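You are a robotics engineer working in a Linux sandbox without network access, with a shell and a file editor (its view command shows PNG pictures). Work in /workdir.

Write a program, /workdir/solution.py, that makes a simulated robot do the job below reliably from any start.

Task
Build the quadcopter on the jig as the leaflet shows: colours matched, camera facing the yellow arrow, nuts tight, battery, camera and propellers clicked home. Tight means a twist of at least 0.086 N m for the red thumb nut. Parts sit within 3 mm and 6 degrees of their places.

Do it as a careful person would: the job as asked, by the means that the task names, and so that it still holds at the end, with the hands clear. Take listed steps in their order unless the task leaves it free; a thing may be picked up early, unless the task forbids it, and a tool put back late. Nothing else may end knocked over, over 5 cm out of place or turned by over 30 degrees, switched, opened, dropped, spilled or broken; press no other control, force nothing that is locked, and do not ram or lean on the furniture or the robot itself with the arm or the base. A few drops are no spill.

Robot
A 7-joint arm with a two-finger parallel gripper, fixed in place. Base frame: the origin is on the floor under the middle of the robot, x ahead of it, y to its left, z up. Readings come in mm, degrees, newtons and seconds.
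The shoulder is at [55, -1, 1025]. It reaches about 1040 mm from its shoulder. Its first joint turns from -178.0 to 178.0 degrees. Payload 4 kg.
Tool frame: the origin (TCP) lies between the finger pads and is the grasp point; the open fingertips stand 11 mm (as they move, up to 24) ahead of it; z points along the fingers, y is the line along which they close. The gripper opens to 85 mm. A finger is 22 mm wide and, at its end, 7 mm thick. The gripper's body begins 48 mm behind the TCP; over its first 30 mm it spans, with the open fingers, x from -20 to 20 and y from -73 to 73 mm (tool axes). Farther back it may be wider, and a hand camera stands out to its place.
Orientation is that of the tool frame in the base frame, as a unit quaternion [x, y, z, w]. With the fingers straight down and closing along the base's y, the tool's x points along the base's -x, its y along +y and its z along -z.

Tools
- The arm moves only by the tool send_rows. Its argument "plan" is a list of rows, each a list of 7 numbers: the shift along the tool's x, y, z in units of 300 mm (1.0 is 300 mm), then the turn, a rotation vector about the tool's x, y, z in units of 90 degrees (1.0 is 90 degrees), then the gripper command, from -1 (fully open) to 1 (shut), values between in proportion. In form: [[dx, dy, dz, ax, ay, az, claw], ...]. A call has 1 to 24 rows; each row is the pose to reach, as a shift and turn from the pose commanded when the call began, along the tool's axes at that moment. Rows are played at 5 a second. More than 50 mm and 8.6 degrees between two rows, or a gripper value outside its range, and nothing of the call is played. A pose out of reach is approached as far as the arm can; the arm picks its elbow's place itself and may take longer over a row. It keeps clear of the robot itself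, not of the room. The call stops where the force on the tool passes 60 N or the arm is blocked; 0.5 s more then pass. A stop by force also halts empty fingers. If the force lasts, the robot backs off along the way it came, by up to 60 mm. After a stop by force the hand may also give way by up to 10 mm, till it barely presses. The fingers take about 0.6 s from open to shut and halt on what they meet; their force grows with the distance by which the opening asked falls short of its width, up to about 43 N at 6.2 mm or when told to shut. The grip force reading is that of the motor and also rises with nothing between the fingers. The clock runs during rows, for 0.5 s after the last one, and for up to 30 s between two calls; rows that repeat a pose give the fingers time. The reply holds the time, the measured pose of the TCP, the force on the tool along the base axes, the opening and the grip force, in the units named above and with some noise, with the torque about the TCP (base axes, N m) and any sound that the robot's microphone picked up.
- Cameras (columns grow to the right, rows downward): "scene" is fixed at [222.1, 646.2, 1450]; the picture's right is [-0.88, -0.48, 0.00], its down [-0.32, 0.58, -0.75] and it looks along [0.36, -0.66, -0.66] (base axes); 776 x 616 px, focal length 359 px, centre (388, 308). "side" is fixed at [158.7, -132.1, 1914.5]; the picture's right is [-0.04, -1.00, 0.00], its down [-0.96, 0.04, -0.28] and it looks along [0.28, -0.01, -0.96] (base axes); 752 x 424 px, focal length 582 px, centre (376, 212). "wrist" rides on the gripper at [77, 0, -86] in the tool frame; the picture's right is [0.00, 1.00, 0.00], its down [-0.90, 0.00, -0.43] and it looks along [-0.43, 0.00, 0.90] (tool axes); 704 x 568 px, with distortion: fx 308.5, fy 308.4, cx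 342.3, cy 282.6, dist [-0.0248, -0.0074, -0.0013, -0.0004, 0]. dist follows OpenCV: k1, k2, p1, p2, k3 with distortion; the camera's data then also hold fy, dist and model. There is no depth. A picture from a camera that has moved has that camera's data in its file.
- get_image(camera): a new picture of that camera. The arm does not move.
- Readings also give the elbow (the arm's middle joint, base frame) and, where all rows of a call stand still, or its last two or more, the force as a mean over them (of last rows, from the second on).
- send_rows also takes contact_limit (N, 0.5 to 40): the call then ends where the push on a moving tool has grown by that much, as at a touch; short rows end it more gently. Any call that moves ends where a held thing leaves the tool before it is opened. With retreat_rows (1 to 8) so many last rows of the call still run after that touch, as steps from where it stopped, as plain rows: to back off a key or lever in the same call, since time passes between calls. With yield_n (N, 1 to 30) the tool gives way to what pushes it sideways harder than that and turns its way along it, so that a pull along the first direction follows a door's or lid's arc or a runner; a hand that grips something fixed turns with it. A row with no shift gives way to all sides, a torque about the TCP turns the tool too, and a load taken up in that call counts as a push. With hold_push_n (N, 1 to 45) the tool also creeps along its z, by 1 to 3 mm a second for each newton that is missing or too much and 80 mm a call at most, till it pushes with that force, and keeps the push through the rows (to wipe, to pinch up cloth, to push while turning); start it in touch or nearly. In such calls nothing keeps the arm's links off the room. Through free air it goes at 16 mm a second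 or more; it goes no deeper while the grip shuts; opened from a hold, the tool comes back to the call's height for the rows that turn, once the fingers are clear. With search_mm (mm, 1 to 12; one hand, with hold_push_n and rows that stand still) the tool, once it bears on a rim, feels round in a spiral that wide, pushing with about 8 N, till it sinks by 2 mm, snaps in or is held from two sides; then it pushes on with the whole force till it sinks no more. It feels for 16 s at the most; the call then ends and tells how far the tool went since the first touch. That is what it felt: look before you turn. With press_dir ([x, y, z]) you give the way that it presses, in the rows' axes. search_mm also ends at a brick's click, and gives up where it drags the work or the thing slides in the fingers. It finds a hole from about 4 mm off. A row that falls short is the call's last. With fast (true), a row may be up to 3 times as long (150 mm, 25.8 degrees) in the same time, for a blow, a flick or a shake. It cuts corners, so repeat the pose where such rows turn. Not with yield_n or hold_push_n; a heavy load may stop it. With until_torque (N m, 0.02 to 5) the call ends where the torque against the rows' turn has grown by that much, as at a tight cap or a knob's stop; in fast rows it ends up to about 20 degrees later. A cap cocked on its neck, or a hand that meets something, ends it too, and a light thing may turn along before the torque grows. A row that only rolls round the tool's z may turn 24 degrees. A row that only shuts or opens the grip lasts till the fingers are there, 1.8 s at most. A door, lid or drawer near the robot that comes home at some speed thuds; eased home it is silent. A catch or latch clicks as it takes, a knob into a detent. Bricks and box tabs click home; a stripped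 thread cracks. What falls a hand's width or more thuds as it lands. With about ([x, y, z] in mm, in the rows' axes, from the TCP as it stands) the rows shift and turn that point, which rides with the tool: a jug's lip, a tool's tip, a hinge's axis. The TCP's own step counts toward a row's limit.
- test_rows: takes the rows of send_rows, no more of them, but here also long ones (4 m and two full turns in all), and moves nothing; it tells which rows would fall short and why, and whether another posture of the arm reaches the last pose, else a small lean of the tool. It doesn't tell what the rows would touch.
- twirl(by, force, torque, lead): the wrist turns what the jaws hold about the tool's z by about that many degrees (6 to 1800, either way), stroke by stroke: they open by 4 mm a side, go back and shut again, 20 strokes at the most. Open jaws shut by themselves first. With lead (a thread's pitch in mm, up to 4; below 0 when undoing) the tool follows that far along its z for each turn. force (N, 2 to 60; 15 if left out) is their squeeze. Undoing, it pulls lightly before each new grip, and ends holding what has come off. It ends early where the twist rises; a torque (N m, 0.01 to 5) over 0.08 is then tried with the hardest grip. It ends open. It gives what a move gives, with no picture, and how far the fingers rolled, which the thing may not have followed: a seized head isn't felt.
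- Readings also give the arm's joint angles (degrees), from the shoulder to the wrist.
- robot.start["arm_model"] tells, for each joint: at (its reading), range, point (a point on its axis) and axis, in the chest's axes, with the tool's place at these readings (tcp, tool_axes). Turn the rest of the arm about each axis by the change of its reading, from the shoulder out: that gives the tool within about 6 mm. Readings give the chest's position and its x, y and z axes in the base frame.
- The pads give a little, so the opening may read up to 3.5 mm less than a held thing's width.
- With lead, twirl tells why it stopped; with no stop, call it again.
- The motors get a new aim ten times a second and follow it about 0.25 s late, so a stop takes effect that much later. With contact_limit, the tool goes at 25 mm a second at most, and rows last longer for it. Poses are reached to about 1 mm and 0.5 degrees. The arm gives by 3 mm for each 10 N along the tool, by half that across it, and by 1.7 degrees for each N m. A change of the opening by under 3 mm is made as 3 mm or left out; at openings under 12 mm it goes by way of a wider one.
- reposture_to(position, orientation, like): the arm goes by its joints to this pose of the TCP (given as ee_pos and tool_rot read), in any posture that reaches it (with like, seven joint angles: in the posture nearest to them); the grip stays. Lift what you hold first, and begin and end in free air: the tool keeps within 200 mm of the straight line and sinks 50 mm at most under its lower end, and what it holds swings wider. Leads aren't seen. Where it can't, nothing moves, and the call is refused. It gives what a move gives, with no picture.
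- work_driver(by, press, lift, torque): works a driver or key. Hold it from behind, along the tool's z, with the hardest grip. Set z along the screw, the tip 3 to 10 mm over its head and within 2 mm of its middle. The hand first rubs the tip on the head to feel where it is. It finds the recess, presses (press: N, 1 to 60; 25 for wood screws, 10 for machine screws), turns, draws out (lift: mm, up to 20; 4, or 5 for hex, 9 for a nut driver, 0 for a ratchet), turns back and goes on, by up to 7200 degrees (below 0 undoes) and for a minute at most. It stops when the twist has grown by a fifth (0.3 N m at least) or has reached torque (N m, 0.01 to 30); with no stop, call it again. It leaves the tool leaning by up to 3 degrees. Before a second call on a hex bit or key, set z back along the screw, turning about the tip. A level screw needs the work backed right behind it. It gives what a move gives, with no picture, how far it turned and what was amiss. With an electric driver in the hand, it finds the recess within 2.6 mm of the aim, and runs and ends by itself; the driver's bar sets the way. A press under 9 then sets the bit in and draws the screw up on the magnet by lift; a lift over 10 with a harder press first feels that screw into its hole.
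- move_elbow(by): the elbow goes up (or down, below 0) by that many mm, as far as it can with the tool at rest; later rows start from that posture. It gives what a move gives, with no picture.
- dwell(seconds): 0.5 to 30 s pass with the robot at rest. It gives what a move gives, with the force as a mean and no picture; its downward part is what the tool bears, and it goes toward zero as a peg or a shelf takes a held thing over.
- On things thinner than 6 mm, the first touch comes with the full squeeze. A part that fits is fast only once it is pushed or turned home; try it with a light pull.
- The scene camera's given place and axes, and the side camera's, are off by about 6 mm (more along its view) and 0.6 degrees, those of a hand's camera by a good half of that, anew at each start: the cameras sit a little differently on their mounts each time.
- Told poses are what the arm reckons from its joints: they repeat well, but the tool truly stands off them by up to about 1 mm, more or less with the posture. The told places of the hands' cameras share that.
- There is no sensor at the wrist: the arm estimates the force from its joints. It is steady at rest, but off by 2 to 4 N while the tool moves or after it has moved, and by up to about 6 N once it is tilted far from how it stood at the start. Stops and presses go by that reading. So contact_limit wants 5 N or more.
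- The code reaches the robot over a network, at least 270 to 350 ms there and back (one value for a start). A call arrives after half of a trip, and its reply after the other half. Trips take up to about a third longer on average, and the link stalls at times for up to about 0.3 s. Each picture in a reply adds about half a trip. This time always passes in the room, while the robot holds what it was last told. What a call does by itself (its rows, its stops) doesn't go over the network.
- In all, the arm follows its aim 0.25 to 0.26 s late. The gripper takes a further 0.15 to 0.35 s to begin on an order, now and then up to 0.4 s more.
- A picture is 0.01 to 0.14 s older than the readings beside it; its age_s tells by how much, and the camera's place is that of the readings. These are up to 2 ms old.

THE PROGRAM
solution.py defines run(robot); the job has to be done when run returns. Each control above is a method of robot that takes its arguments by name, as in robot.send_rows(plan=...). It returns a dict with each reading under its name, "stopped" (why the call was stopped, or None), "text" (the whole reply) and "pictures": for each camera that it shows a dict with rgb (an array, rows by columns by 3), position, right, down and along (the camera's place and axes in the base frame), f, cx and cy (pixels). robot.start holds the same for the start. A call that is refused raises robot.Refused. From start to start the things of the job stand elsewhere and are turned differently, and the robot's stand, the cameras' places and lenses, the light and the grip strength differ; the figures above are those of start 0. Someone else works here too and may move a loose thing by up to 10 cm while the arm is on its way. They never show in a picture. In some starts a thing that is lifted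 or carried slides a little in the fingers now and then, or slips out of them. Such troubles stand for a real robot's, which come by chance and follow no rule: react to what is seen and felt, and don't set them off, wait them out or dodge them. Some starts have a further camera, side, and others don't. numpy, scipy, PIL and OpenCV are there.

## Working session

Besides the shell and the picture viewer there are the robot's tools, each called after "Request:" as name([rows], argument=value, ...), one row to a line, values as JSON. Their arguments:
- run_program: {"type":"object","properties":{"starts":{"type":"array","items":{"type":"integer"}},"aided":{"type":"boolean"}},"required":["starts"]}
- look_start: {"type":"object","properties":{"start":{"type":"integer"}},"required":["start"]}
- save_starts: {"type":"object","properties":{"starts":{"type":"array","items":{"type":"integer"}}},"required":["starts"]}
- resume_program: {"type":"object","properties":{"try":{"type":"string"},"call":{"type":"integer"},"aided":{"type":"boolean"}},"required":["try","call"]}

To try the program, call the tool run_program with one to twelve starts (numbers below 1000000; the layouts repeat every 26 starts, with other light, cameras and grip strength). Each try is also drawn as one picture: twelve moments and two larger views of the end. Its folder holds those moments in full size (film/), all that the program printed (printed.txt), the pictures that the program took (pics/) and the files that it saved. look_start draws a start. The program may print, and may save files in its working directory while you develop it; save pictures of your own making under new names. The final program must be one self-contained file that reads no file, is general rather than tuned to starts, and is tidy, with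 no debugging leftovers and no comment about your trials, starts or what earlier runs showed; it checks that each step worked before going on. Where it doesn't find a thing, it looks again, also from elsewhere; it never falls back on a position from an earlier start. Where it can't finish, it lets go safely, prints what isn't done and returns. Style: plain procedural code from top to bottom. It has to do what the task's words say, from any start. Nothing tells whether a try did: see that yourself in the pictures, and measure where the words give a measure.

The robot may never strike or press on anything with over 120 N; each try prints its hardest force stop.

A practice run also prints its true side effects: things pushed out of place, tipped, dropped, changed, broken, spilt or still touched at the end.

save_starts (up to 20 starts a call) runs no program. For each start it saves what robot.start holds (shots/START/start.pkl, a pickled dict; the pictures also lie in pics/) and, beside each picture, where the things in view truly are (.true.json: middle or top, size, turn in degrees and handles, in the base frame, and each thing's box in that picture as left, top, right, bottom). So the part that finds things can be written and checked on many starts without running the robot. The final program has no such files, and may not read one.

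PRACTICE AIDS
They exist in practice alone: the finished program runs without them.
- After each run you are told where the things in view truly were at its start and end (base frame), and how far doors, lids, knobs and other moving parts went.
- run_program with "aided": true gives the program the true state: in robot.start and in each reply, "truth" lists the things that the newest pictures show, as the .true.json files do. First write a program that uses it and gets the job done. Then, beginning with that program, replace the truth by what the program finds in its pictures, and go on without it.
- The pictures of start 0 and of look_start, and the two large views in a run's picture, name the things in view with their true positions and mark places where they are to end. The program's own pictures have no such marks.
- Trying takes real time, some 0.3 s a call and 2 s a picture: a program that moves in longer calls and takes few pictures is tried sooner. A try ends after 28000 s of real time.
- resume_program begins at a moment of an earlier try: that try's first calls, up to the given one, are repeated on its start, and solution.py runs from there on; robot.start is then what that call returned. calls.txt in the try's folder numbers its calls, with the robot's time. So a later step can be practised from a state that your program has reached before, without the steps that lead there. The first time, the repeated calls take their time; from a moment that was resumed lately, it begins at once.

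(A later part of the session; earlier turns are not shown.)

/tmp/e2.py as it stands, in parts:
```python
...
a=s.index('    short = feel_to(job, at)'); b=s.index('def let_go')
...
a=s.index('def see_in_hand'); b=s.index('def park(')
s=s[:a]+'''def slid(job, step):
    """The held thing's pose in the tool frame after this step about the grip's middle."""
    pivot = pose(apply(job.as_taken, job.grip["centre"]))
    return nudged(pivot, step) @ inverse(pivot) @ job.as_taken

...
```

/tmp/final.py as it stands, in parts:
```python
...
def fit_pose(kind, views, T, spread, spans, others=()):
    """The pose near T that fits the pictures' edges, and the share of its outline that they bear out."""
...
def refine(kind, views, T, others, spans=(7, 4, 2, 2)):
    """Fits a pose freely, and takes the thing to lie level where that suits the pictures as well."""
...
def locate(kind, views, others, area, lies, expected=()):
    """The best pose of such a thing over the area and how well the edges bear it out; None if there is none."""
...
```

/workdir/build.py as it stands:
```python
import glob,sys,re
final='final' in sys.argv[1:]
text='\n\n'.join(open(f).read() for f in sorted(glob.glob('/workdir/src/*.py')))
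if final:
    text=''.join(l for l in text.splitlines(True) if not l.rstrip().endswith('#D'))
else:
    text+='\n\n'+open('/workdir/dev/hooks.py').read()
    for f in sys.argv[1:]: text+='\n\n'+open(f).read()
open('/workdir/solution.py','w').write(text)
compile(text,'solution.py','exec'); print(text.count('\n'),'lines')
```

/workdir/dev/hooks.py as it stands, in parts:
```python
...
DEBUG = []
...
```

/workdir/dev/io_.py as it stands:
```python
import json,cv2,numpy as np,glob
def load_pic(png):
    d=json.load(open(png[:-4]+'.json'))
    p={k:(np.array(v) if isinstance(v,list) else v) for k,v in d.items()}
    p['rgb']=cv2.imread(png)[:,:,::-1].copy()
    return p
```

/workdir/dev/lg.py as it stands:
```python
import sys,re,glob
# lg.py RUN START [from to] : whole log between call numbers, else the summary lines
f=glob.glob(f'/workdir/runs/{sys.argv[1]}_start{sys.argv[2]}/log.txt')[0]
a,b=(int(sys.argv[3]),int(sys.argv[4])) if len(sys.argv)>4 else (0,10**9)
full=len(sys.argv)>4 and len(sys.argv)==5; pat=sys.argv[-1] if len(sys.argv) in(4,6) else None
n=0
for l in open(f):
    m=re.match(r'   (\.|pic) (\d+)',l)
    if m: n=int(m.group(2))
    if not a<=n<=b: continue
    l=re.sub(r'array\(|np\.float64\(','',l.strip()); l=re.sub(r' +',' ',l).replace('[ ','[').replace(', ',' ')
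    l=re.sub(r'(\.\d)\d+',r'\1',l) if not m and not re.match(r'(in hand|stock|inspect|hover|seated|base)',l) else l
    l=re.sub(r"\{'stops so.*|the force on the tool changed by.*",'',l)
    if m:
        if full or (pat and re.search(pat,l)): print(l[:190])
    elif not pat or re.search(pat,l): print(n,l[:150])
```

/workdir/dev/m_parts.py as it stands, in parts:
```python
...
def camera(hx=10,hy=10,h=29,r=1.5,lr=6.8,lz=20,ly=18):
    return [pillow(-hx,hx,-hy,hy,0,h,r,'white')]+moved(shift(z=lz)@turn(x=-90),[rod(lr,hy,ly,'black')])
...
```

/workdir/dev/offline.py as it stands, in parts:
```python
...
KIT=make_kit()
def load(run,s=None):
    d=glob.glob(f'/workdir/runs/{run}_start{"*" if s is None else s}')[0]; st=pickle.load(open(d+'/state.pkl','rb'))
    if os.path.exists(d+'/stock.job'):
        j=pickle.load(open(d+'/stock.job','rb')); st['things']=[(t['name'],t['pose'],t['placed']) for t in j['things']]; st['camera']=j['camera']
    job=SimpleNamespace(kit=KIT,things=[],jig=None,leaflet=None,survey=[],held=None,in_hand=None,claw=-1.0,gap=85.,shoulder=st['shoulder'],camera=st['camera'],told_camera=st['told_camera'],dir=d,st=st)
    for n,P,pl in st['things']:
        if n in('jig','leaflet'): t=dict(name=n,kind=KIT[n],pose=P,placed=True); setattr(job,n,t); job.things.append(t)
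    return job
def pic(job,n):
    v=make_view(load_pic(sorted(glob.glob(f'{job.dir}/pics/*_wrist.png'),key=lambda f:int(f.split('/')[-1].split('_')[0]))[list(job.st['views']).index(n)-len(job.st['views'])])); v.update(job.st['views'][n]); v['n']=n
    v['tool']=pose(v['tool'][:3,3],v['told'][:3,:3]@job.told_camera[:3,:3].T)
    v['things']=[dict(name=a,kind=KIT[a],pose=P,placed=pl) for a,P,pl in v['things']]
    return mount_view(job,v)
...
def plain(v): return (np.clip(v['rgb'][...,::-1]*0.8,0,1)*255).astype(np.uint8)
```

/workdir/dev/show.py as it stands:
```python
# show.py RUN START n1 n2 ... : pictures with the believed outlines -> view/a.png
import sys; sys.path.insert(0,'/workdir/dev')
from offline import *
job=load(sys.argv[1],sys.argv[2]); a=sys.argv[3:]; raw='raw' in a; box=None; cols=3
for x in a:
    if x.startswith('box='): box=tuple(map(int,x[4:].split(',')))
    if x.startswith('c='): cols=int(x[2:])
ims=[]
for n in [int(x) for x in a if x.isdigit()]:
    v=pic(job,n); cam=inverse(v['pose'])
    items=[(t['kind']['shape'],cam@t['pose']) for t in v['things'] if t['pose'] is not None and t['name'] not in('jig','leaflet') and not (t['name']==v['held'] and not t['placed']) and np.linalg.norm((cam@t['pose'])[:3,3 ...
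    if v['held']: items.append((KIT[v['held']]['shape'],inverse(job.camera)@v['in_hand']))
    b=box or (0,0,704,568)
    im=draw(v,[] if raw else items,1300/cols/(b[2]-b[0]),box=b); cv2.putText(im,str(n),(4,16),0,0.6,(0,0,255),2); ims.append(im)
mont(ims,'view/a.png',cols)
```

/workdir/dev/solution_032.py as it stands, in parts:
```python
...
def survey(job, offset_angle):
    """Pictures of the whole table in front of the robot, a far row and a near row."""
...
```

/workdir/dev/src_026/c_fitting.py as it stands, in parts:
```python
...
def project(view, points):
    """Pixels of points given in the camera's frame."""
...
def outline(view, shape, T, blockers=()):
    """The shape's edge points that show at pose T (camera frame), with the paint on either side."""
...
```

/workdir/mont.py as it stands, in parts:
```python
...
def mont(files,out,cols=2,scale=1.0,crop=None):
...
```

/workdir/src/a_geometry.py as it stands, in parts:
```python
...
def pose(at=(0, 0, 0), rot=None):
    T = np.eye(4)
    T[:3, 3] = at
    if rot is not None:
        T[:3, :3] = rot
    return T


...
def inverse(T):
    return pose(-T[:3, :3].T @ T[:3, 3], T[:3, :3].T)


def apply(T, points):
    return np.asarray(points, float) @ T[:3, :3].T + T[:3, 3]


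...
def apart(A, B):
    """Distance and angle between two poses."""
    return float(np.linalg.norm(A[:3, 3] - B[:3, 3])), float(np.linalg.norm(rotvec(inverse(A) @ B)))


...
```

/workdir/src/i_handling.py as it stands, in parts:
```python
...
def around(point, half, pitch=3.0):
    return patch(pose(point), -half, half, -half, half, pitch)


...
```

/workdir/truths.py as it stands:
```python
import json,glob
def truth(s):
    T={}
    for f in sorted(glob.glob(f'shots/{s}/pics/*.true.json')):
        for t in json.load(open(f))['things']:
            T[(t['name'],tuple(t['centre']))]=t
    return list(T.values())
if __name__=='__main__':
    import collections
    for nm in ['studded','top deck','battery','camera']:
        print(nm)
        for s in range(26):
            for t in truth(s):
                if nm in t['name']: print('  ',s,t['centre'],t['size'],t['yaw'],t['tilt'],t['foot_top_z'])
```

```bash
cd /workdir
python dev/lg.py 032 168 "stock|inspect nut|plan nut|slide|inspect.*None" | cut -c1-170 | head -34; echo; python dev/lg.py 032 172 "stock battery|stock cam|hold plate|TROUBLE" | cut -c1-170; cat src/e_finding.py
```

```text
45 stock green propeller 0.83 [482.78 -593.69 760.01]
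45 stock green propeller 0.68 [309.25 -571.03 764.06]
45 stock orange propeller 0.9 [366.41 -580.06 760.77]
45 stock orange propeller 0.85 [424.69 -587.81 758.74]
45 stock green arm 0.74 [315.03 14.73 741.06]
45 stock green arm 0.61 [635.24 107.12 739.72]
45 stock orange arm 0.72 [394.13 -95.28 741.37]
45 stock orange arm 0.57 [590.52 210.03 740.82]
45 stock battery 0.59 [533.33 -63.78 751.94]
45 stock nut 0.78 [296.63 -161.69 747.47]
45 stock nut 0.68 [512.8 -184.11 756.09]
45 stock nut 0.58 [491.74 -9.3 746.81]
45 stock nut 0.56 [409.8 51.2 748.02]
45 stock deck 0.42 [535.32 -407.41 757.09]
45 stock plate 0.55 [324.8 -380.32 749.22]
45 stock camera 0.65 [485.15 202.32 749.19]
162 inspect nut 0.56 ([2.02 3.03 -9.37]) [514.83 -181.08 746.72]) [-0. -0. 1.]))
162 plan nut inf 1500 None
162 plan nut inf 1500 None
162 plan nut inf 1500 None
162 plan nut inf 1500 None
162 plan nut inf 1500 None
162 plan nut inf 1500 None
162 plan nut inf 1500 None
162 plan nut inf 1500 None
162 slide nut None
227 inspect nut 0.5 ([-1.94 -2.03 2.42]) [512.89 -183.11 749.14]) [0.76 0.65 0. ]))
232 inspect nut 0.47 ([0.05 -4.4  -0.93]) [514.88 -185.48 745.79]) [-0. 0. 1.]))
238 inspect nut 0.95 ([-0.81 -3.64 7.94]) [514.02 -184.72 754.66]) [0. -0. -1.]))
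243 inspect nut 0.67 ([-0.23 -0.97 0.25]) [513.79 -185.68 754.92]) [0.  -0.01 -1. ]))
243 plan nut inf 1500 None
243 plan nut inf 1500 None
243 plan nut inf 1500 None
243 plan nut inf 1500 None

43 stock battery 0.23 [448.69 746.71 752.99]
43 stock camera 0.93 [333.45 741.38 749.84]
57 hold plate 0.1 [0.2 0. 0. 0. -0. -0.0] ([0.2 -0.  0.  -0.  -0.  -0.0]) 0.1)
59 TROUBLE the plate doesn't sit in the fingers as it should
90 TROUBLE the nut was in the way
103 hold plate 0.8 [-0.1 -0. -0. -0. -0. -0.1] ([-0.1 -0.  -0.  -0.  -0.  -0.1]) 0.8)
444 stock battery 0.25 [449.91 746.67 752.26]
444 stock camera 0.89 [333.28 740.99 749.98]
472 stock battery 0.27 [450.38 746.94 751.77]
472 stock camera 0.94 [333.66 741.55 749.02]
# ---------------------------------------------------------------- finding things in pictures

PRINTED = {"blue": 35, "wood": 13}  # paints that bear print, and its width in pixels


def cover(view, mask, solids, T, margin):
    """Marks where these solids show at pose T (camera frame)."""
    for corners, _ in solids:
        points = apply(T, corners)
        ahead, behind = points[points[:, 2] > 25], points[points[:, 2] <= 25]
        if len(ahead):
            cuts = [a + (b - a) * (a[2] - 25) / (a[2] - b[2]) for a in ahead for b in behind]
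            hull = cv2.convexHull(np.int32(project(view, np.array(list(ahead) + cuts)).round()))
            cv2.fillConvexPoly(mask, hull, 1)
            cv2.polylines(mask, [hull], True, 1, 2 * margin + 1)


def paint_map(view, paint, others=()):
    """How well each pixel suits a paint that none of the other things accounts for; nan where hidden."""
    if paint not in view["paints"]:
        if paint == "rim":
            grey = cv2.GaussianBlur(view["rgb"].mean(axis=2), (0, 0), 0.8)
            values = np.minimum(np.hypot(*np.gradient(grey)) / 0.03, 1)
        else:
            values = likeness(view["rgb"], paint)
        if paint in PRINTED:
            values = cv2.morphologyEx(values, cv2.MORPH_CLOSE, np.ones((PRINTED[paint],) * 2))
        view["paints"][paint] = np.uint8(255 * values)
    taken = np.zeros_like(view["hidden"])
    for other in others:
        solids = [s for s in other["kind"]["shape"]["solids"] if s[1] == paint or (paint == "black" and s[1] in ("grey", "dark"))]
        cover(view, taken, solids, inverse(view["pose"]) @ other["pose"], 2)
    values = np.float32(view["paints"][paint] * (1 - taken)) / 255
    values[view["hidden"] > 0] = np.nan
    values[[0, -1]] = values[:, [0, -1]] = np.nan
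    return values


def shown(views, maps, points):
    """The mean of the maps at these places, the nearer pictures counting more; nan where none shows them."""
    total, weights = np.zeros(points.shape[:-1], np.float32), np.zeros(points.shape[:-1], np.float32)
    for view, values in zip(views, maps):
        T = np.float32(inverse(view["pose"]))
        local = np.float32(points) @ T[:3, :3].T + T[:3, 3]
        value = sample(values, project(view, local))
        weight = np.where(np.isnan(value), 0, (400 / np.linalg.norm(local, axis=-1)) ** 4)
        total += np.nan_to_num(value) * weight
        weights += weight
    return total / np.where(weights > 0.03, weights, np.nan)


def colour_scores(views, maps, probes, poses):
    """From 0 to 1 for each pose: every paint is where it should be and not beside it."""
    scores = np.ones(len(poses))
    for paint, inside, beside in probes:
        points = np.vstack([inside, beside]) @ poses[:, :3, :3].transpose(0, 2, 1) + poses[:, None, :3, 3]
        values = shown(views, maps[paint], points)
        seen = np.isfinite(values)
        on, off = (np.nansum(values[:, part], axis=1) / np.maximum(seen[:, part].sum(axis=1), 1 + least)
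                   for part, least in ((slice(len(inside)), 0.7 * len(inside)), (slice(len(inside), None), 0)))
        scores *= np.maximum(on - 0.7 * off, 0.02) ** (1 / len(probes))
    return scores


def guesses(kind, lies, views, others, area, count):
    """So many likely poses for each way of lying, with the key paint over the area (points on the table), best first."""
    paints = {paint for lie in lies for paint, _, _ in lie["probes"]}
    maps = {paint: [paint_map(view, paint, others) for view in views] for paint in paints}
    best = []
    for lie in lies:
        marks = np.vstack([area + (height + lie["mark"][2]) * UP for height in kind["heights"]])
        suits = np.nan_to_num(shown(views, maps[kind["key"]], marks))
        marks = marks[suits > 0.35]
        turned = np.float32([turn(z=yaw) @ pose(-lie["mark"]) for yaw in lie["yaws"]])
        poses = np.repeat(turned[None], len(marks), axis=0)
        poses[..., :3, 3] += marks[:, None]
        poses = poses.reshape(-1, 4, 4)
        for stride, keep in ((4, 3000), (1, 600)):
            probes = [(paint, inside[::stride], beside[::stride]) for paint, inside, beside in lie["probes"]]
            scores = np.concatenate([[]] + [colour_scores(views, maps, probes, poses[i:i + 2000])
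                                            for i in range(0, len(poses), 2000)])
            order = np.argsort(-scores)[:keep]
            poses, scores = poses[order], scores[order]
        distinct = []
        for score, T in zip(scores, poses):
            if score < 0.2 or len(distinct) == count:
                break
            if not any(np.linalg.norm((T - U)[:3, 3]) < 4 + kind["shape"]["radius"] / 5 and T[:3, 1] @ U[:3, 1] > 0.95
                       for _, U in distinct):
                distinct.append((score, T))
        best += [(score, pose(T[:3, 3]) @ turn(z=heading(np.float64(T[:3, 0]))) @ lie["pose"]) for score, T in distinct]
    return sorted(best, key=lambda guess: -guess[0])


def fit_pose(kind, views, T, spread, spans, others=()):
    """The pose near T that fits the pictures' edges, and the share of its outline that they bear out."""
    shape = kind["shape"]
    near = [o for o in others
            if np.linalg.norm((o["pose"] - T)[:3, 3]) < o["kind"]["shape"]["radius"] + shape["radius"] + 30]
    cameras = [inverse(view["pose"]) for view in views]
    blockers = [[(o["kind"]["shape"], camera @ o["pose"]) for o in near] for camera in cameras]
    x, support = fit_edges(lambda U, k: outline(views[k], shape, U, blockers[k]), views,
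                           lambda x, k: cameras[k] @ nudged(T, x), spread, spans)
    return nudged(T, x), support


def best_views(views, point, count):
    """The nearest pictures that show a place."""
    seeing = [v for v in views if in_sight(v, project(v, apply(inverse(v["pose"]), [point])))[0]]
    return sorted(seeing, key=lambda v: np.linalg.norm(v["pose"][:3, 3] - point))[:count]


def patch(T, x0, x1, y0, y1, pitch):
    """A grid of points on the table, laid out along T's axes."""
    points = apply(T, np.stack(np.meshgrid(np.arange(x0, x1, pitch), np.arange(y0, y1, pitch), [0]), -1).reshape(-1, 3))
    points[:, 2] = TABLE
    return points


def levelled(kind, T):
    """The nearest pose in which the thing lies level, that way of lying, and how far T is tilted from it."""
    lie = max(kind["lies"], key=lambda lie: (T @ inverse(lie["pose"]))[2, 2])
    up = (T @ inverse(lie["pose"]))[:3, 2]
    tilt = angle_between(up, UP)
    return nudged(T, np.r_[0, 0, 0, unit(np.cross(up, UP)) * tilt]), lie, tilt


def refine(kind, views, T, others, spans=(7, 4, 2, 2)):
    """Fits a pose freely, and takes the thing to lie level where that suits the pictures as well."""
    T, support = fit_pose(kind, views, T, (3, 3, 3, 4, 4, 4), spans, others)
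    level, _, tilt = levelled(kind, T)
    if tilt < 15:
        level, level_support = fit_pose(kind, views, level, (2, 2, 2, 0.01, 0.01, 3), (3, 2, 2), others)
        if level_support > support - 0.04:
            return level, level_support
    return T, support


def settle(kind, views, T, others, heights):
    """A thing that lies level at about one of these heights is taken to lie just there."""
    level, _, tilt = levelled(kind, T)
    rise = min((TABLE + height - lowest(kind["shape"], level) for height in heights), key=abs)
    if tilt > 2.5 or abs(rise) > 2.3:
        return T
    return fit_pose(kind, views, lifted(level, rise), (1, 1, 0.005, 0.01, 0.01, 1), (4, 2, 2), others)[0]


def locate(kind, views, others, area, lies, expected=()):
    """The best pose of such a thing over the area and how well the edges bear it out; None if there is none."""
    best = (0.0, None, 0.0)
    for T in list(expected) + [guess[1] for guess in guesses(kind, lies, views, others, area, 6 if len(lies) == 1 else 3)]:
        near = best_views(views, T[:3, 3], 3)
        T, support = refine(kind, near, T, others)
        _, lie, _ = levelled(kind, T)
        maps = {paint: [paint_map(view, paint, others) for view in near] for paint, _, _ in lie["probes"]}
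        score = colour_scores(near, maps, lie["probes"], (T @ inverse(lie["pose"]))[None])[0]
        DEBUG.append((round(score, 2), round(support, 2), T))  #D
        afloat = np.abs(lowest(kind["shape"], T) - TABLE - np.array(kind["heights"])).min()
        merit = support * min(score + 0.3, 0.75) * (1 - min(0.015 * afloat ** 2, 0.15))
        if merit > best[0]:
            best = (merit, T, support)
    return best[1:]
```

```bash
cd /workdir && python dev/crops.py nut 032:168:160,162,225,227,236,238,241,243 2>&1 | tail -3; python dev/lg.py 032 168 "inspect nut|TROUBLE" | cut -c1-120 | head -24; cat dev/crops.py
```

```text
162 inspect nut 0.56 ([2.02 3.03 -9.37]) [514.83 -181.08 746.72]) [-0. -0. 1.]))
162 TROUBLE there is no way to move the nut
227 inspect nut 0.5 ([-1.94 -2.03 2.42]) [512.89 -183.11 749.14]) [0.76 0.65 0. ]))
232 inspect nut 0.47 ([0.05 -4.4  -0.93]) [514.88 -185.48 745.79]) [-0. 0. 1.]))
238 inspect nut 0.95 ([-0.81 -3.64 7.94]) [514.02 -184.72 754.66]) [0. -0. -1.]))
243 inspect nut 0.67 ([-0.23 -0.97 0.25]) [513.79 -185.68 754.92]) [0.  -0.01 -1. ]))
243 TROUBLE there is no way to move the nut
249 inspect nut 0.6 ([0.11 -0.61 -0.49]) [513.9  -186.3  754.43]) [0.01 -0.01 -1. ]))
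249 TROUBLE there is no way to move the nut
255 inspect nut 0.65 ([-0.4  -0.17 -0.22]) [513.49 -186.46 754.21]) [0. -0. -1.]))
255 TROUBLE there is no way to move the nut
261 inspect nut 0.65 ([0.2  0.59 -0.32]) [513.69 -185.87 753.89]) [0.01 -0.02 -1. ]))
261 TROUBLE there is no way to move the nut
267 inspect nut 0.65 ([-0.32 -0.58 -0.07]) [513.37 -186.45 753.82]) [0.02 -0.03 -1. ]))
267 TROUBLE there is no way to move the nut
273 inspect nut 0.7 ([-0.12 -0.14 -0.21]) [513.25 -186.59 753.61]) [0.02 -0.03 -1. ]))
273 TROUBLE there is no way to move the nut
279 inspect nut 0.6 ([0.33 0.08 -0.07]) [513.58 -186.51 753.54]) [0. -0. -1.]))
279 TROUBLE there is no way to move the nut
285 inspect nut 0.65 ([-0.38 -0.14 -0.16]) [513.2  -186.65 753.38]) [0. -0. -1.]))
285 TROUBLE there is no way to move the nut
291 inspect nut 0.41 ([-0.47 4.94 -5.51]) [512.73 -181.71 747.87]) [0.87 0.5  0. ]))
296 inspect nut 0.94 ([1.25 1.33 2.08]) [514.45 -185.32 755.45]) [-0. 0. 1.]))
296 TROUBLE there is no way to move the nut
# crops.py NAME RUN:START:n ... : close crops round a thing -> view/a.png
import sys; sys.path.insert(0,'/workdir/dev')
from offline import *
name=sys.argv[1]; ims=[]
for a in sys.argv[2:]:
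    run,s,ns=a.split(':'); job=load(run,s)
    for n in map(int,ns.split(',')):
        v=pic(job,n)
        ts=[t for t in v['things'] if t['name']==name and t['pose'] is not None]
        P=v['tool']@v['in_hand'] if v['held']==name else min(ts,key=lambda t:np.linalg.norm((t['pose']-v['pose'])[:3,3]))['pose']
        c=project(v,apply(inverse(v['pose']),P[:3,3][None]))[0].astype(int); h=int(308*1.15*KIT[name]['shape']['radius']/np.linalg.norm((P-v['pose'])[:3,3]))+10
        im=cv2.copyMakeBorder(plain(v),300,300,300,300,0)[300+c[1]-h:300+c[1]+h,300+c[0]-h:300+c[0]+h]
        im=cv2.resize(im,(260,260),interpolation=cv2.INTER_CUBIC); cv2.putText(im,f'{s}:{n}',(4,16),0,0.5,(0,0,255),1); ims.append(im)
mont(ims,'view/a.png',5)
```

View /workdir/view/a.png

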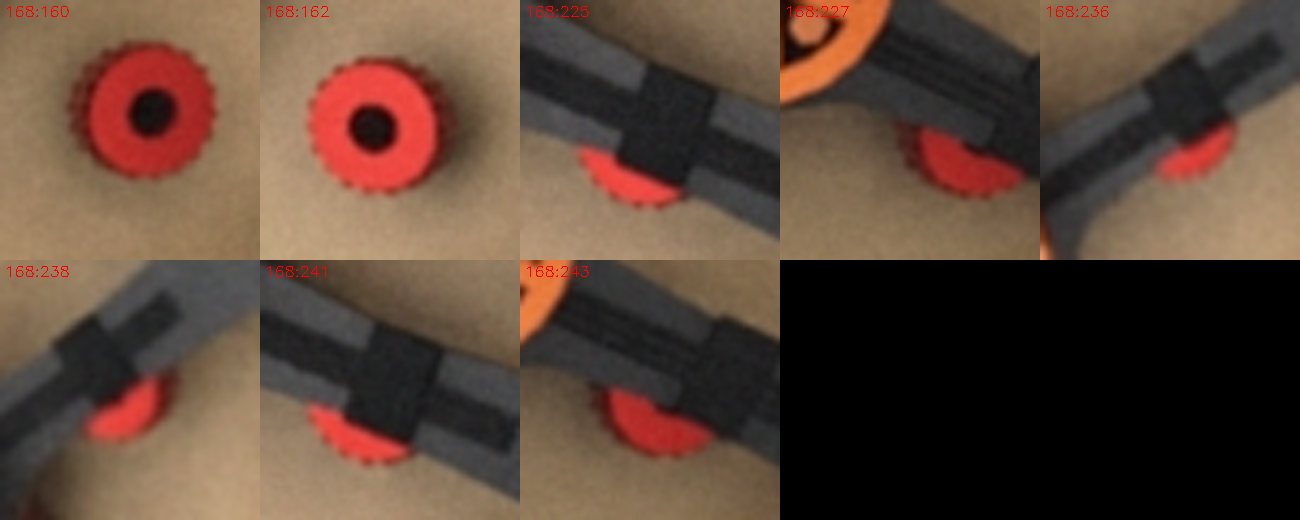

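```bash
cd /workdir && python dev/lg.py 032 168 155 230 "pic|inspect|plan|TROUBLE|check|jig" | cut -c1-130 | awk '!/plan nut inf 1500/' | head -40; python dev/lg.py 032 168 "inspect nut|plan nut|slide" | cut -c1-100 | tail -16;  python dev/show.py 032 168 160 162 c=2 2>&1 | tail -1; cp view/a.png view/b.png
```

```text
pic 155
pic 157
157 inspect orange arm 0.92 ([1.59 0.48 0.07]) [590.48 211.05 739.79]) [0. 0. 1.]))
157 plan orange arm 0.4 1497 ((44.0 0 17.9) 2.5 0 0 0 11.0) 0.0) -180)
. 158 set_gap<look_at<inspect 310.6 [530.2 245.1 836.9] F [-1.0 1.3 -0.3] gap 85.2 0.1 q [29 36 1 100 1 32 -7]
pic 160
pic 162
162 inspect nut 0.56 ([2.02 3.03 -9.37]) [514.83 -181.08 746.72]) [-0. -0. 1.]))
162 TROUBLE there is no way to move the nut
. 164 set_gap<look_at<inspect 348.6 [452.7 -219.9 836.2] F [-1.5 1.0 0.5] gap 85.2 0.0 q [-28 29 3 115 -8 24 16]
pic 166
pic 168
168 inspect orange arm 0.81 ([0.35 0.17 0.06]) [590.82 211.21 739.84]) [0. 0. 1.]))
168 plan orange arm 0.4 1497 ((44.0 0 17.9) 2.5 0 0 0 11.0) 0.0) -180)
. 170 elbow_up_along<travel<pick_up 361.3 [551.5 191.0 815.5] F [-2.7 1.0 -1.1] gap 85.2 0.1 q [22 43 2 87 -2 49 98]
pic 171
. 172 set_gap<pick_up<take 363.4 [551.5 191.0 815.4] F [-2.7 0.9 -1.1] gap 37.2 0.1 q [22 43 2 87 -1 49 98]
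. 173 move<pick_up 364.4 [551.4 190.8 814.0] F [-2.1 1.4 -0.8] gap 37.2 0.1 q [22 44 2 87 -1 49 98]
. 174 feel_to<pick_up 367.2 [551.4 190.2 775.8] F [-1.0 1.0 -0.5] gap 37.2 0.0 q [22 47 1 89 -1 44 98]
. 175 set_gap<pick_up<take 368.7 [551.8 190.6 776.2] F [-0.7 1.3 -0.5] gap 28.1 48.6 q [22 47 1 89 -1 44 98]
pic 176
. 177 feel_to<pick_up 370.8 [551.5 190.5 789.7] F [-0.6 -0.5 -1.1] gap 28.1 48.8 q [22 46 1 88 -1 46 97]
. 178 move<pick_up 372.0 [551.3 190.9 805.4] F [-0.8 -0.6 -1.9] gap 28.1 48.7 q [22 44 1 88 -1 48 97]
pic 183
183 base jig 0.68 [1.21 -0.21 0. -0. 0. -0. ]
pic 190
pic 192
192 jig 0.6 [-0.0 -0.1 0.0]
. 193 set_gap<look_at<inspect 397.0 [451.6 -227.1 838.9] F [-1.0 0.2 -0.1] gap 85.2 0.1 q [-28 29 4 115 -9 25 17]
pic 195
pic 197
197 inspect deck 0.45 ([0.8  0.27 -0.06]) [536.12 -407.14 757.03]) [0. 0. 1.]))
. 198 set_gap<look_at<inspect 407.3 [467.7 -423.1 856.9] F [-1.5 -0.2 -2.1] gap 85.2 0.2 q [-41 40 10 86 -12 43 16]
pic 200
pic 202
202 inspect deck 0.58 ([-0.16 0.21 -0.8 ]) [535.16 -407.21 756.28]) [0. 0. 1.]))
202 plan deck 0.1 1498 ((0 0 7.5) 2.5 0 0 0 8.0) 0.0) -180)
pic 204
. 205 set_gap<pick_up<take 422.6 [535.2 -407.4 822.8] F [-0.5 2.2 -1.1] gap 46.4 0.1 q [-42 55 -2 61 2 64 48]
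. 206 move<pick_up 423.6 [536.1 -406.7 821.6] F [-0.2 2.0 -1.2] gap 46.4 0.0 q [-42 55 -2 61 2 64 48]
385 plan nut inf 1500 None
385 plan nut inf 1500 None
385 plan nut inf 1500 None
385 slide nut None
391 inspect nut 0.75 ([-0.78 -0.69 1.49]) [514.12 -185.9  756.63]) [-0. -0. 1.]))
391 plan nut inf 1500 None
391 plan nut inf 1500 None
391 plan nut inf 1500 None
391 plan nut inf 1500 None
391 plan nut inf 1500 None
391 plan nut inf 1500 None
391 plan nut inf 1500 None
391 plan nut inf 1500 None
391 plan nut inf 1500 None
391 plan nut inf 1500 None
391 slide nut None
```

```bash
cd /workdir && cat > dev/t_a.py <<'E'
from offline import *
import devfit; G=devfit._G
job=load('032',168); vs=[pic(job,160),pic(job,162)]
things=[t for t in vs[0]['things'] if t['pose'] is not None]
nut=min((t for t in things if t['name']=='nut'),key=lambda t:abs(t['pose'][0,3]-513)+abs(t['pose'][1,3]+184))
rest=[t for t in things if t is not nut]; k=KIT['nut']
print(nut['pose'].round(2))
DEBUG.clear(); T,s=locate(k,vs,rest,around(nut['pose'][:3,3],15,2.0),k['lies'],[nut['pose']])
for sc,su,U in DEBUG: print(sc,su,U[:3,3].round(1),U[:3,2].round(2))
for z in (754,756,758):
    U,s=refine(k,vs,pose((514.5,-185,z)),rest); print('from truth',s,U[:3,3],U[:3,2])
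ims=[]
for v in vs:
    for U in (pose((514.5,-185,756)),T):
        im=plain(v).copy(); e=outline(v,k['shape'],inverse(v['pose'])@U); p=project(v,apply(inverse(v['pose'])@U,e['point'])); c=p.mean(0).astype(int)
        im=cv2.resize(im[c[1]-30:c[1]+30,c[0]-30:c[0]+30],None,fx=6,fy=6,interpolation=cv2.INTER_CUBIC)
        for q in p: cv2.circle(im,tuple(((q-c+30.5)*6).astype(int).tolist()),2,(0,255,0),-1)
        ims.append(im)
mont(ims,'view/a.png',4)
E
cd dev && python t_a.py 2>&1 | tail -24; sed -n 1,150p ../src/c_fitting.py
```

```text
[[   1.     -0.      0.02  512.8 ]
 [   0.      1.     -0.01 -184.11]
 [  -0.02    0.01    1.    756.09]
 [   0.      0.      0.      1.  ]]
0.88 0.48 [ 514.4 -185.1  758.2] [0. 0. 1.]
0.88 0.48 [ 514.4 -185.1  758.3] [0. 0. 1.]
0.88 0.43 [ 515.3 -185.7  758.8] [ 0. -0. -1.]
0.85 0.34 [ 515.7 -185.9  760.4] [ 0.2   0.98 -0.  ]
0.87 0.32 [ 515.3 -186.2  759.4] [ 0.52  0.85 -0.  ]
0.86 0.4 [ 515.5 -183.5  759.2] [-0.76 -0.65 -0.  ]
0.78 0.6 [ 514.7 -187.1  750.3] [-0.01 -0.01  1.  ]
0.65 0.3 [ 513.  -188.8  748.7] [-0.  0. -1.]
0.56 0.33 [ 514.8 -179.9  748. ] [-0.  0. -1.]
0.6 0.54 [ 514.7 -181.1  746.6] [ 0. -0.  1.]
from truth 0.5333333333333333 [ 515.65 -185.7   755.43] [-0. -0.  1.]
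from truth 0.5393258426966292 [ 515.96 -185.33  756.69] [-0.  0.  1.]
from truth 0.5280898876404494 [ 515.96 -185.3   756.76] [-0.  0.  1.]
# ---------------------------------------------------------------- pictures

def make_view(picture):
    """A picture with its colours scaled so that the table top is (1, 1, 1)."""
    rgb = picture["rgb"].astype(np.float32)
    sample = rgb[::4, ::4].reshape(-1, 3)
    top, low = sample.max(axis=1), sample.min(axis=1)
    pale = (top - low < 0.2 * top) & (top > 0.6 * np.percentile(top, 95))
    white = np.median(sample[pale], axis=0) if pale.any() else np.full(3, 200.0)
    level = max(white.mean(), 0.9 * np.percentile(top, 90))
    u, _, v = np.linalg.svd(np.array([picture["right"], picture["down"], picture["along"]]).T)
    return {"rgb": rgb / np.float32(white * level / white.mean()), "told": pose(picture["position"], u @ v),
            "focal": np.array([picture["f"], picture.get("fy", picture["f"])]),
            "centre": np.array([picture["cx"], picture["cy"]]), "dist": picture.get("dist", np.zeros(5)),
            "hidden": np.zeros(rgb.shape[:2], np.uint8), "paints": {}}


def project(view, points):
    """Pixels of points given in the camera's frame."""
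    depth = np.maximum(points[..., 2], 1e-3)
    x, y = points[..., 0] / depth, points[..., 1] / depth
    k1, k2, p1, p2, k3 = view["dist"]
    r = np.minimum(x * x + y * y, 3.0)
    scale = 1 + r * (k1 + r * (k2 + r * k3))
    xy, xx, yy = np.clip(x * y, -3, 3), np.minimum(x * x, 3), np.minimum(y * y, 3)
    bent = np.stack([x * scale + 2 * p1 * xy + p2 * (r + 2 * xx), y * scale + p1 * (r + 2 * yy) + 2 * p2 * xy], -1)
    return np.clip(bent * view["focal"] + view["centre"], -9000, 9000)


def sample(image, pixels):
    flat = pixels.reshape(-1, 2).astype(np.float32)
    count = len(flat)
    grid = np.resize(flat, (count // 256 + 1, 256, 2))
    values = cv2.remap(image, grid, None, cv2.INTER_LINEAR, borderMode=cv2.BORDER_REPLICATE)
    return values.reshape(-1, *image.shape[2:])[:count].reshape(pixels.shape[:-1] + image.shape[2:])


def in_sight(view, pixels):
    rows, columns = view["hidden"].shape
    inside = (pixels[..., 0] > 4) & (pixels[..., 0] < columns - 5) & (pixels[..., 1] > 4) & (pixels[..., 1] < rows - 5)
    return inside & (sample(view["hidden"], pixels) == 0)


HUES = {"red": (-20, 8, 0.35), "orange": (8, 25, 0.5), "wood": (25, 42, 0.22), "yellow": (42, 62, 0.3),
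        "green": (85, 165, 0.28), "blue": (200, 245, 0.28)}


def likeness(rgb, paint):
    """From 0 to 1: how well these colours suit a paint."""
    hsv = cv2.cvtColor(np.float32(rgb).reshape(-1, 1, 3), cv2.COLOR_RGB2HSV).reshape(rgb.shape)
    hue, value = hsv[..., 0], hsv[..., 2]
    vivid = hsv[..., 1] * value / (value + 0.06)

    def above(x, limit, soft):
        return np.clip(0.5 + (x - limit) / soft, 0, 1)

    if paint in HUES:
        low, high, least = HUES[paint]
        off = np.abs((hue - (low + high) / 2 + 180) % 360 - 180)
        return above(-off, (low - high) / 2, 4) * above(vivid, 0.9 * least, 0.12)
    if paint == "black":
        return above(-vivid, -0.25, 0.15) * above(-value, -0.55, 0.25)
    if paint == "dark":
        return above(-value, -0.6, 0.25)
    if paint == "grey":
        return above(-vivid, -0.25, 0.15)
    if paint == "white":
        return above(-vivid, -0.18, 0.1) * above(value, 0.5, 0.25)
    return np.ones_like(value)


# ---------------------------------------------------------------- fitting shapes to edges

def outline(view, shape, T, blockers=()):
    """The shape's edge points that show at pose T (camera frame), with the paint on either side."""
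    eye = inverse(T)[:3, 3]
    ray = shape["point"] - eye
    front1, front2 = (shape["n1"] * ray).sum(1) < 0, (shape["n2"] * ray).sum(1) < 0
    crease = front1 & front2 & ((shape["n1"] * shape["n2"]).sum(1) < 0.5)
    index = np.flatnonzero((front1 != front2) | crease)
    index = index[in_sight(view, project(view, apply(T, shape["point"][index])))]
    if len(index):
        index = index[cast(shape, eye, ray[index])[0] > 1 - 0.15 / np.linalg.norm(ray[index], axis=1)]
    blockers = [(other, inverse(U) @ T) for other, U in blockers]
    for other, local in blockers:
        if len(index):
            index = index[cast(other, apply(local, eye), ray[index] @ local[:3, :3].T)[0] > 0.997]
    if not len(index):
        return None
    ray, tangent = ray[index], shape["tangent"][index]
    across = unit(np.cross(ray, tangent))
    across *= np.sign(((shape["n1"] + shape["n2"])[index] * across).sum(1, keepdims=True) + 1e-9)
    step = across * np.linalg.norm(ray, axis=1, keepdims=True) * 1.2 / view["focal"][0]
    sides = []
    for rays in (ray - step, ray + step):
        reach, which, normal = cast(shape, eye, rays)
        sides.append((np.where(np.isfinite(reach), shape["paint"][which], ""), normal))
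    (inner, n_in), (outer, n_out) = sides
    same = inner == outer
    keep = (inner != "") & (inner != "steel") & (outer != "steel") & (~same | ((n_in * n_out).sum(1) < 0.5))
    nearest, behind = np.full(len(index), np.inf), np.full(len(index), "")
    for other, local in blockers:
        reach, which, _ = cast(other, apply(local, eye), (ray + step) @ local[:3, :3].T)
        nearest, behind = np.minimum(reach, nearest), np.where(reach < nearest, other["paint"][which], behind)
    keep &= (outer != "") | (behind != inner)
    if not keep.any():
        return None
    return {"point": shape["point"][index[keep]], "tangent": tangent[keep], "across": across[keep],
            "inner": inner[keep], "outer": outer[keep], "border": ~same[keep]}


def find_edges(view, edges, T, span):
    """For each edge point the likeliest edge in the picture within span pixels across it."""
    pixel = project(view, apply(T, edges["point"]))
    along = unit(project(view, apply(T, edges["point"] + 0.1 * edges["tangent"])) - pixel)
    normal = along[:, ::-1] * (1, -1)
    outward = project(view, apply(T, edges["point"] + 0.1 * edges["across"])) - pixel
    normal *= np.sign((normal * outward).sum(1, keepdims=True))
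    steps = np.arange(-2 * span - 5, 2 * span + 6) / 2
    line = pixel[:, None] + steps[None, :, None] * normal[:, None]
    colours = sum(sample(view["rgb"], line + k * along[:, None]) for k in (-1, 0, 1)) / 3
    slope = np.linalg.norm(colours[:, 5:-3] - colours[:, 3:-5], axis=2)
    inside, outside = colours[:, :-8], colours[:, 8:]
    suits = np.ones_like(slope)
    for paint in set(edges["inner"]):
        rows = edges["inner"] == paint
        suits[rows] = likeness(inside[rows], paint)
        if paint in ("black", "dark"):
            rows = rows & edges["border"]
            suits[rows] *= outside[rows].max(axis=2) > 1.1 * inside[rows].max(axis=2)
        elif paint != "white":
            suits[rows] *= 1 - 0.7 * likeness(outside[rows], paint) * edges["border"][rows, None]
    for paint in set(edges["outer"]) - {""}:
        rows = edges["outer"] == paint
        suits[rows] *= 0.2 + 0.8 * likeness(outside[rows], paint)
    left, middle, right = slope[:, :-2], slope[:, 1:-1], slope[:, 2:]
    wide = np.linalg.norm(outside - inside, axis=2)[:, 1:-1]
    sharp = np.clip((middle / (wide + 1e-6) - 0.25) / 0.1, 0, 1)
    strength = np.where((middle >= left) & (middle > right), suits[:, 1:-1] * sharp * middle / (middle + 0.05), 0)
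    strength *= (middle > 0.02) & in_sight(view, line[:, 5:-5])
    steps = steps[5:-5]
    best = (strength * np.exp(-0.5 * (steps / span) ** 2)).argmax(axis=1)
    rows = np.arange(len(best))
    a, b, c = left[rows, best], middle[rows, best], right[rows, best]
    where = steps[best] + 0.25 * np.clip((c - a) / np.maximum(2 * b - a - c, 1e-9), -1, 1)
    weight = strength[rows, best] * np.where(edges["border"], 1.0, 0.4)
    return pixel + where[:, None] * normal, normal, np.where(strength[rows, best] > 0.15, weight, 0.0)


def as_seen(view, edges, T):
```

View /workdir/view/a.png

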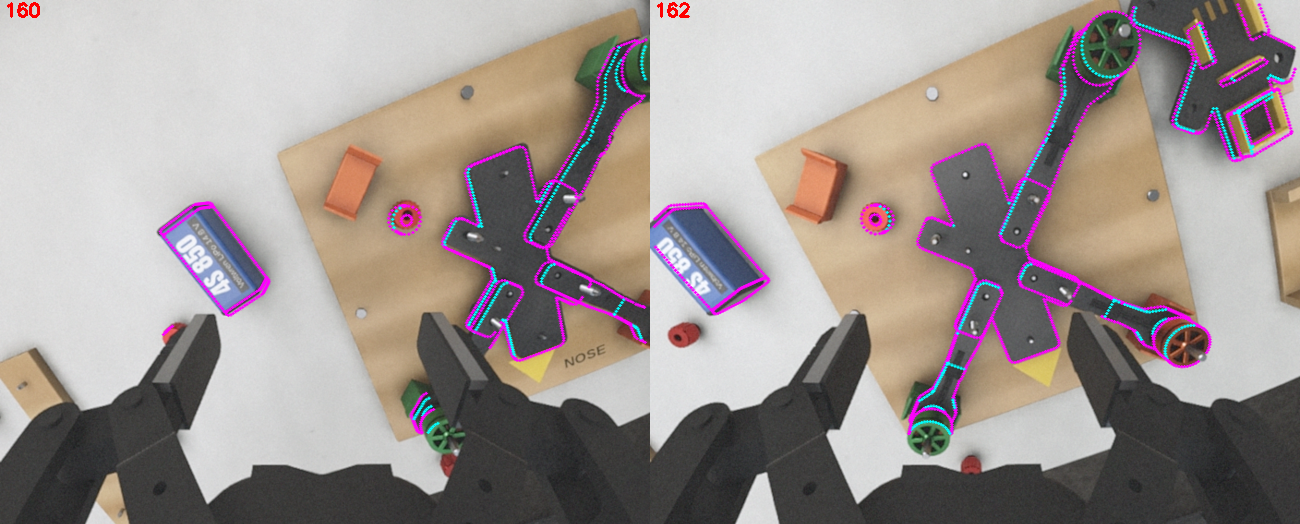

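```bash
cd /workdir && python dev/t_a.py > /dev/null 2>&1; ls -la view/a.png; grep -n "def nut_solids" -A6 src/b_shapes.py; grep -n "def battery_solids" -A6 src/b_shapes.py;  grep -n "def leaflet_solids" -A14 src/b_shapes.py
```

```text
-rw-r--r-- 1 agent agent 411248 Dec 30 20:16 view/a.png
58:def nut_solids():
59-    return [rod(5.1, -7, -2, "red"), rod(8.7, -2.3, 7, "red", sides=20),
60-            rod(3.3, 6, 7.05, "dark", sides=12), rod(2.7, -7.05, -6, "dark", sides=12)]
61-
62-
63-def battery_solids():
64-    body = solid([(x, y, z) for x, z in rounded(14.7, 13, 2) for y in (-30.4, 30.4)], "blue")
63:def battery_solids():
64-    body = solid([(x, y, z) for x, z in rounded(14.7, 13, 2) for y in (-30.4, 30.4)], "blue")
65-    cap = [pillow(14.7, 30.4, 34, -13.1, 13.1, 1.2, "dark")]
66-    return [body] + cap + moved(turn(z=180), cap)
67-
68-
69-def camera_solids():
90:def leaflet_solids():
91-    """The leaning sheet with its tan pictures; the origin is the middle of its lower edge."""
92-    pictures = [[(68, 15), (129, 15), (129, 76), (68, 76)], [(-145, 27), (-84, 9), (-58, 57), (-118, 76)],
93-                [(-203, 93), (98, 93), (98, 160), (-203, 160)]]
94-    sheet = solid([(x, y, z) for x in (-211, 211) for y, z in ((0, 0), (150, 260), (190, 0))], "paper")
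95-    return [sheet] + moved(turn(x=60), [prism(outline, 0, 0.5, "wood") for outline in pictures])
96-
97-
98-def tip_reach(gap):
99-    """How far the fingertips stand ahead of the TCP."""
100-    return np.sqrt(57.5 ** 2 - (gap / 2 - 5.7) ** 2) - 33.7
101-
102-
103-def finger_solids(gap, room=0.0):
104-    h, t = gap / 2, tip_reach(gap)
```

View /workdir/view/a.png

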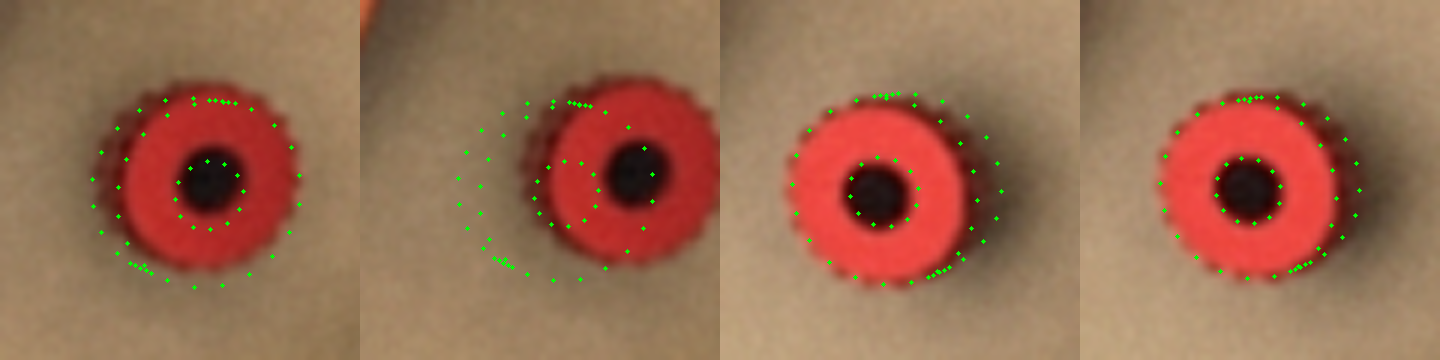

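```bash
cd /workdir && python dev/lg.py 032 168 158 162 | cut -c1-150 | head -6; cat runs/032_start168/pics/160_wrist.json | tr -d ' \n' | cut -c1-500; echo; cat > dev/t_b.py <<'E'
from offline import *
import json
for s in (168,172,166,157):
    job=load('032',s); fs=sorted(glob.glob(f'{job.dir}/pics/*_wrist.json'),key=lambda f:int(f.split('/')[-1].split('_')[0])); ns=list(job.st['views']); out=[]
    for n,f in zip(ns,fs[-len(ns):]):
        j=json.load(open(f)); T=job.st['views'][n]['tool']
        d=np.array(j['position'])-(T@job.told_camera)[:3,3]; out.append((round(float(np.linalg.norm(d)),2),n,j.get('age_s')))
    a=np.array([o[0] for o in out]); print(s,len(a),np.percentile(a,[50,90,99]),sorted(out)[-5:],[o for o in out if o[1] in (160,162)] if s==168 else '')
E
python dev/t_b.py
```

```text
. 158 set_gap<look_at<inspect 310.6 [530.2 245.1 836.9] F [-1.0 1.3 -0.3] gap 85.2 0.1 q [29 36 1 100 1 32 -7]
. 159 elbow_up_along<travel 313.8 [494.1 -118.1 836.2] F [-2.1 1.1 -0.2] gap 85.2 0.1 q [-8 29 9 116 -7 24 -1]
pic 160
. 161 elbow_up_along<travel 316.1 [452.8 -219.6 836.1] F [-1.3 1.4 0.6] gap 85.2 0.1 q [-28 29 3 115 -8 24 16]
pic 162
162 inspect nut 0.56 ([2.02 3.03 -9.37]) [514.83 -181.08 746.72]) [-0. -0. 1.]))

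168 123 [1.44 1.79 1.96] [(1.93, 157, 0.085), (1.93, 168, 0.088), (1.94, 243, 0.085), (1.96, 76, 0.1), (2.06, 162, 0.081)] [(1.14, 160, 0.087), (2.06, 162, 0.081)]
172 123 [1.44 1.7  1.96] [(1.79, 67, 0.117), (1.81, 203, 0.118), (1.95, 251, 0.125), (1.96, 379, 0.098), (2.1, 26, 0.103)] 
166 180 [1.69 2.09 2.47] [(2.36, 11, 0.088), (2.45, 260, 0.092), (2.47, 218, 0.086), (2.48, 94, 0.074), (2.48, 347, 0.065)] 
157 143 [1.64 1.93 2.13] [(2.03, 571, 0.019), (2.07, 197, 0.03), (2.1, 535, 0.037), (2.16, 528, 0.046), (2.22, 408, 0.021)] cat: runs/032_start168/pics/160_wrist.json: No such file or directory
```

```bash
cd /workdir && ls runs/032_start168/pics | sed -n '1,6p;100,104p' | tr '\n' ' '; f=$(ls runs/032_start168/pics/*wrist.json | sed -n 60p); cat $f | tr -d ' \n' | cut -c1-600; echo; cat > dev/t_b.py <<'E'
from offline import *
import json
for s in (168,166):
    job=load('032',s); fs=sorted(glob.glob(f'{job.dir}/pics/*_wrist.json'),key=lambda f:int(f.split('/')[-1].split('_')[0])); ns=list(job.st['views']); D=[]
    print(job.told_camera[:3,3],job.camera[:3,3])
    for n,f in zip(ns,fs[-len(ns):]):
        j=json.load(open(f)); T=job.st['views'][n]['tool']
        d=apply(inverse(T),j['position'])-job.told_camera[:3,3]; D.append(d)
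        if s==168 and 150<n<170: print(n,d.round(2),j['age_s'])
    print(np.mean(D,0),np.std(D,0))
E
python dev/t_b.py
```

```text
000_scene.json 000_scene.png 000_side.json 000_side.png 000_wrist.json 000_wrist.png 187_wrist.png 190_wrist.json 190_wrist.png 192_wrist.json 192_wrist.png {"position":[528.6,-307.7,938.6],"right":[0.4789,-0.8554,0.1976],"down":[-0.8478,-0.3923,0.3569],"along":[-0.2277,-0.3384,-0.9131],"f":308.5,"cx":342.3,"cy":282.6,"fy":308.4,"dist":[-0.0248,-0.0074,-0.0013,-0.0004,0],"model":"radial","age_s":0.111}

[ 76.3  -0.4 -85.8] [ 78.07  -1.03 -85.87]
152 [ 0.7   1.51 -0.38] 0.092
155 [ 0.11  1.62 -0.79] 0.088
157 [ 0.77  1.74 -0.34] 0.085
160 [ 0.07  1.14 -0.07] 0.087
162 [ 0.87  1.82 -0.4 ] 0.081
166 [ 0.56  1.56 -0.75] 0.094
168 [ 0.21  1.82 -0.61] 0.088
[ 0.67  1.09 -0.25] [0.48 0.41 0.22]
[ 76.9  -0.9 -85.9] [ 75.65   0.77 -83.13]
[ 0.07  1.51 -0.01] [0.55 0.49 0.28]
```

```bash
cd /workdir && cat > dev/t_b.py <<'E'
from offline import *
for s in (168,166,157):
    job=load('032',s); ns=list(job.st['views']); R=[]
    for n in ns:
        if n+2 not in ns or n<50: continue
        vs=[pic(job,n),pic(job,n+2)]
        if vs[0]['held'] or vs[1]['held'] or apart(vs[0]['tool'],job.jig['pose'])[0]>220 or apart(vs[1]['tool'],job.jig['pose'])[0]>220: continue
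        rest=[t for t in vs[0]['things'] if t['pose'] is not None and t['name']!='jig']
        f=[fit_pose(KIT['jig'],[v],job.jig['pose'],(2,2,.02,.005,.005,.05),(6,4,2,2),rest) for v in vs]
        if min(x[1] for x in f)<.4: continue
        e=[(x[0]-job.jig['pose'])[:2,3] for x in f]; d=[(v['told']-v['tool']@job.told_camera)[:2,3] for v in vs]
        R.append(np.r_[e[0]-e[1],e[0]+d[0]-e[1]-d[1]])
        if s==168 and n==160: print('160',e,d)
        if len(R)>22: break
    R=np.array(R); a,b=np.linalg.norm(R[:,:2],axis=1),np.linalg.norm(R[:,2:],axis=1); print(s,len(R),'reading',a.mean().round(2),a.max().round(2),'told',b.mean().round(2),b.max().round(2))
E
timeout 500 python dev/t_b.py
```

```text
160 [array([2.46, 0.26]), array([0.26, 0.53])] [array([-0.38, -1.07]), array([ 0.03, -1.97])]
168 23 reading 1.59 3.07 told 1.55 2.72
166 23 reading 0.82 1.31 told 0.89 1.46
157 16 reading 0.87 1.31 told 0.73 1.08
```

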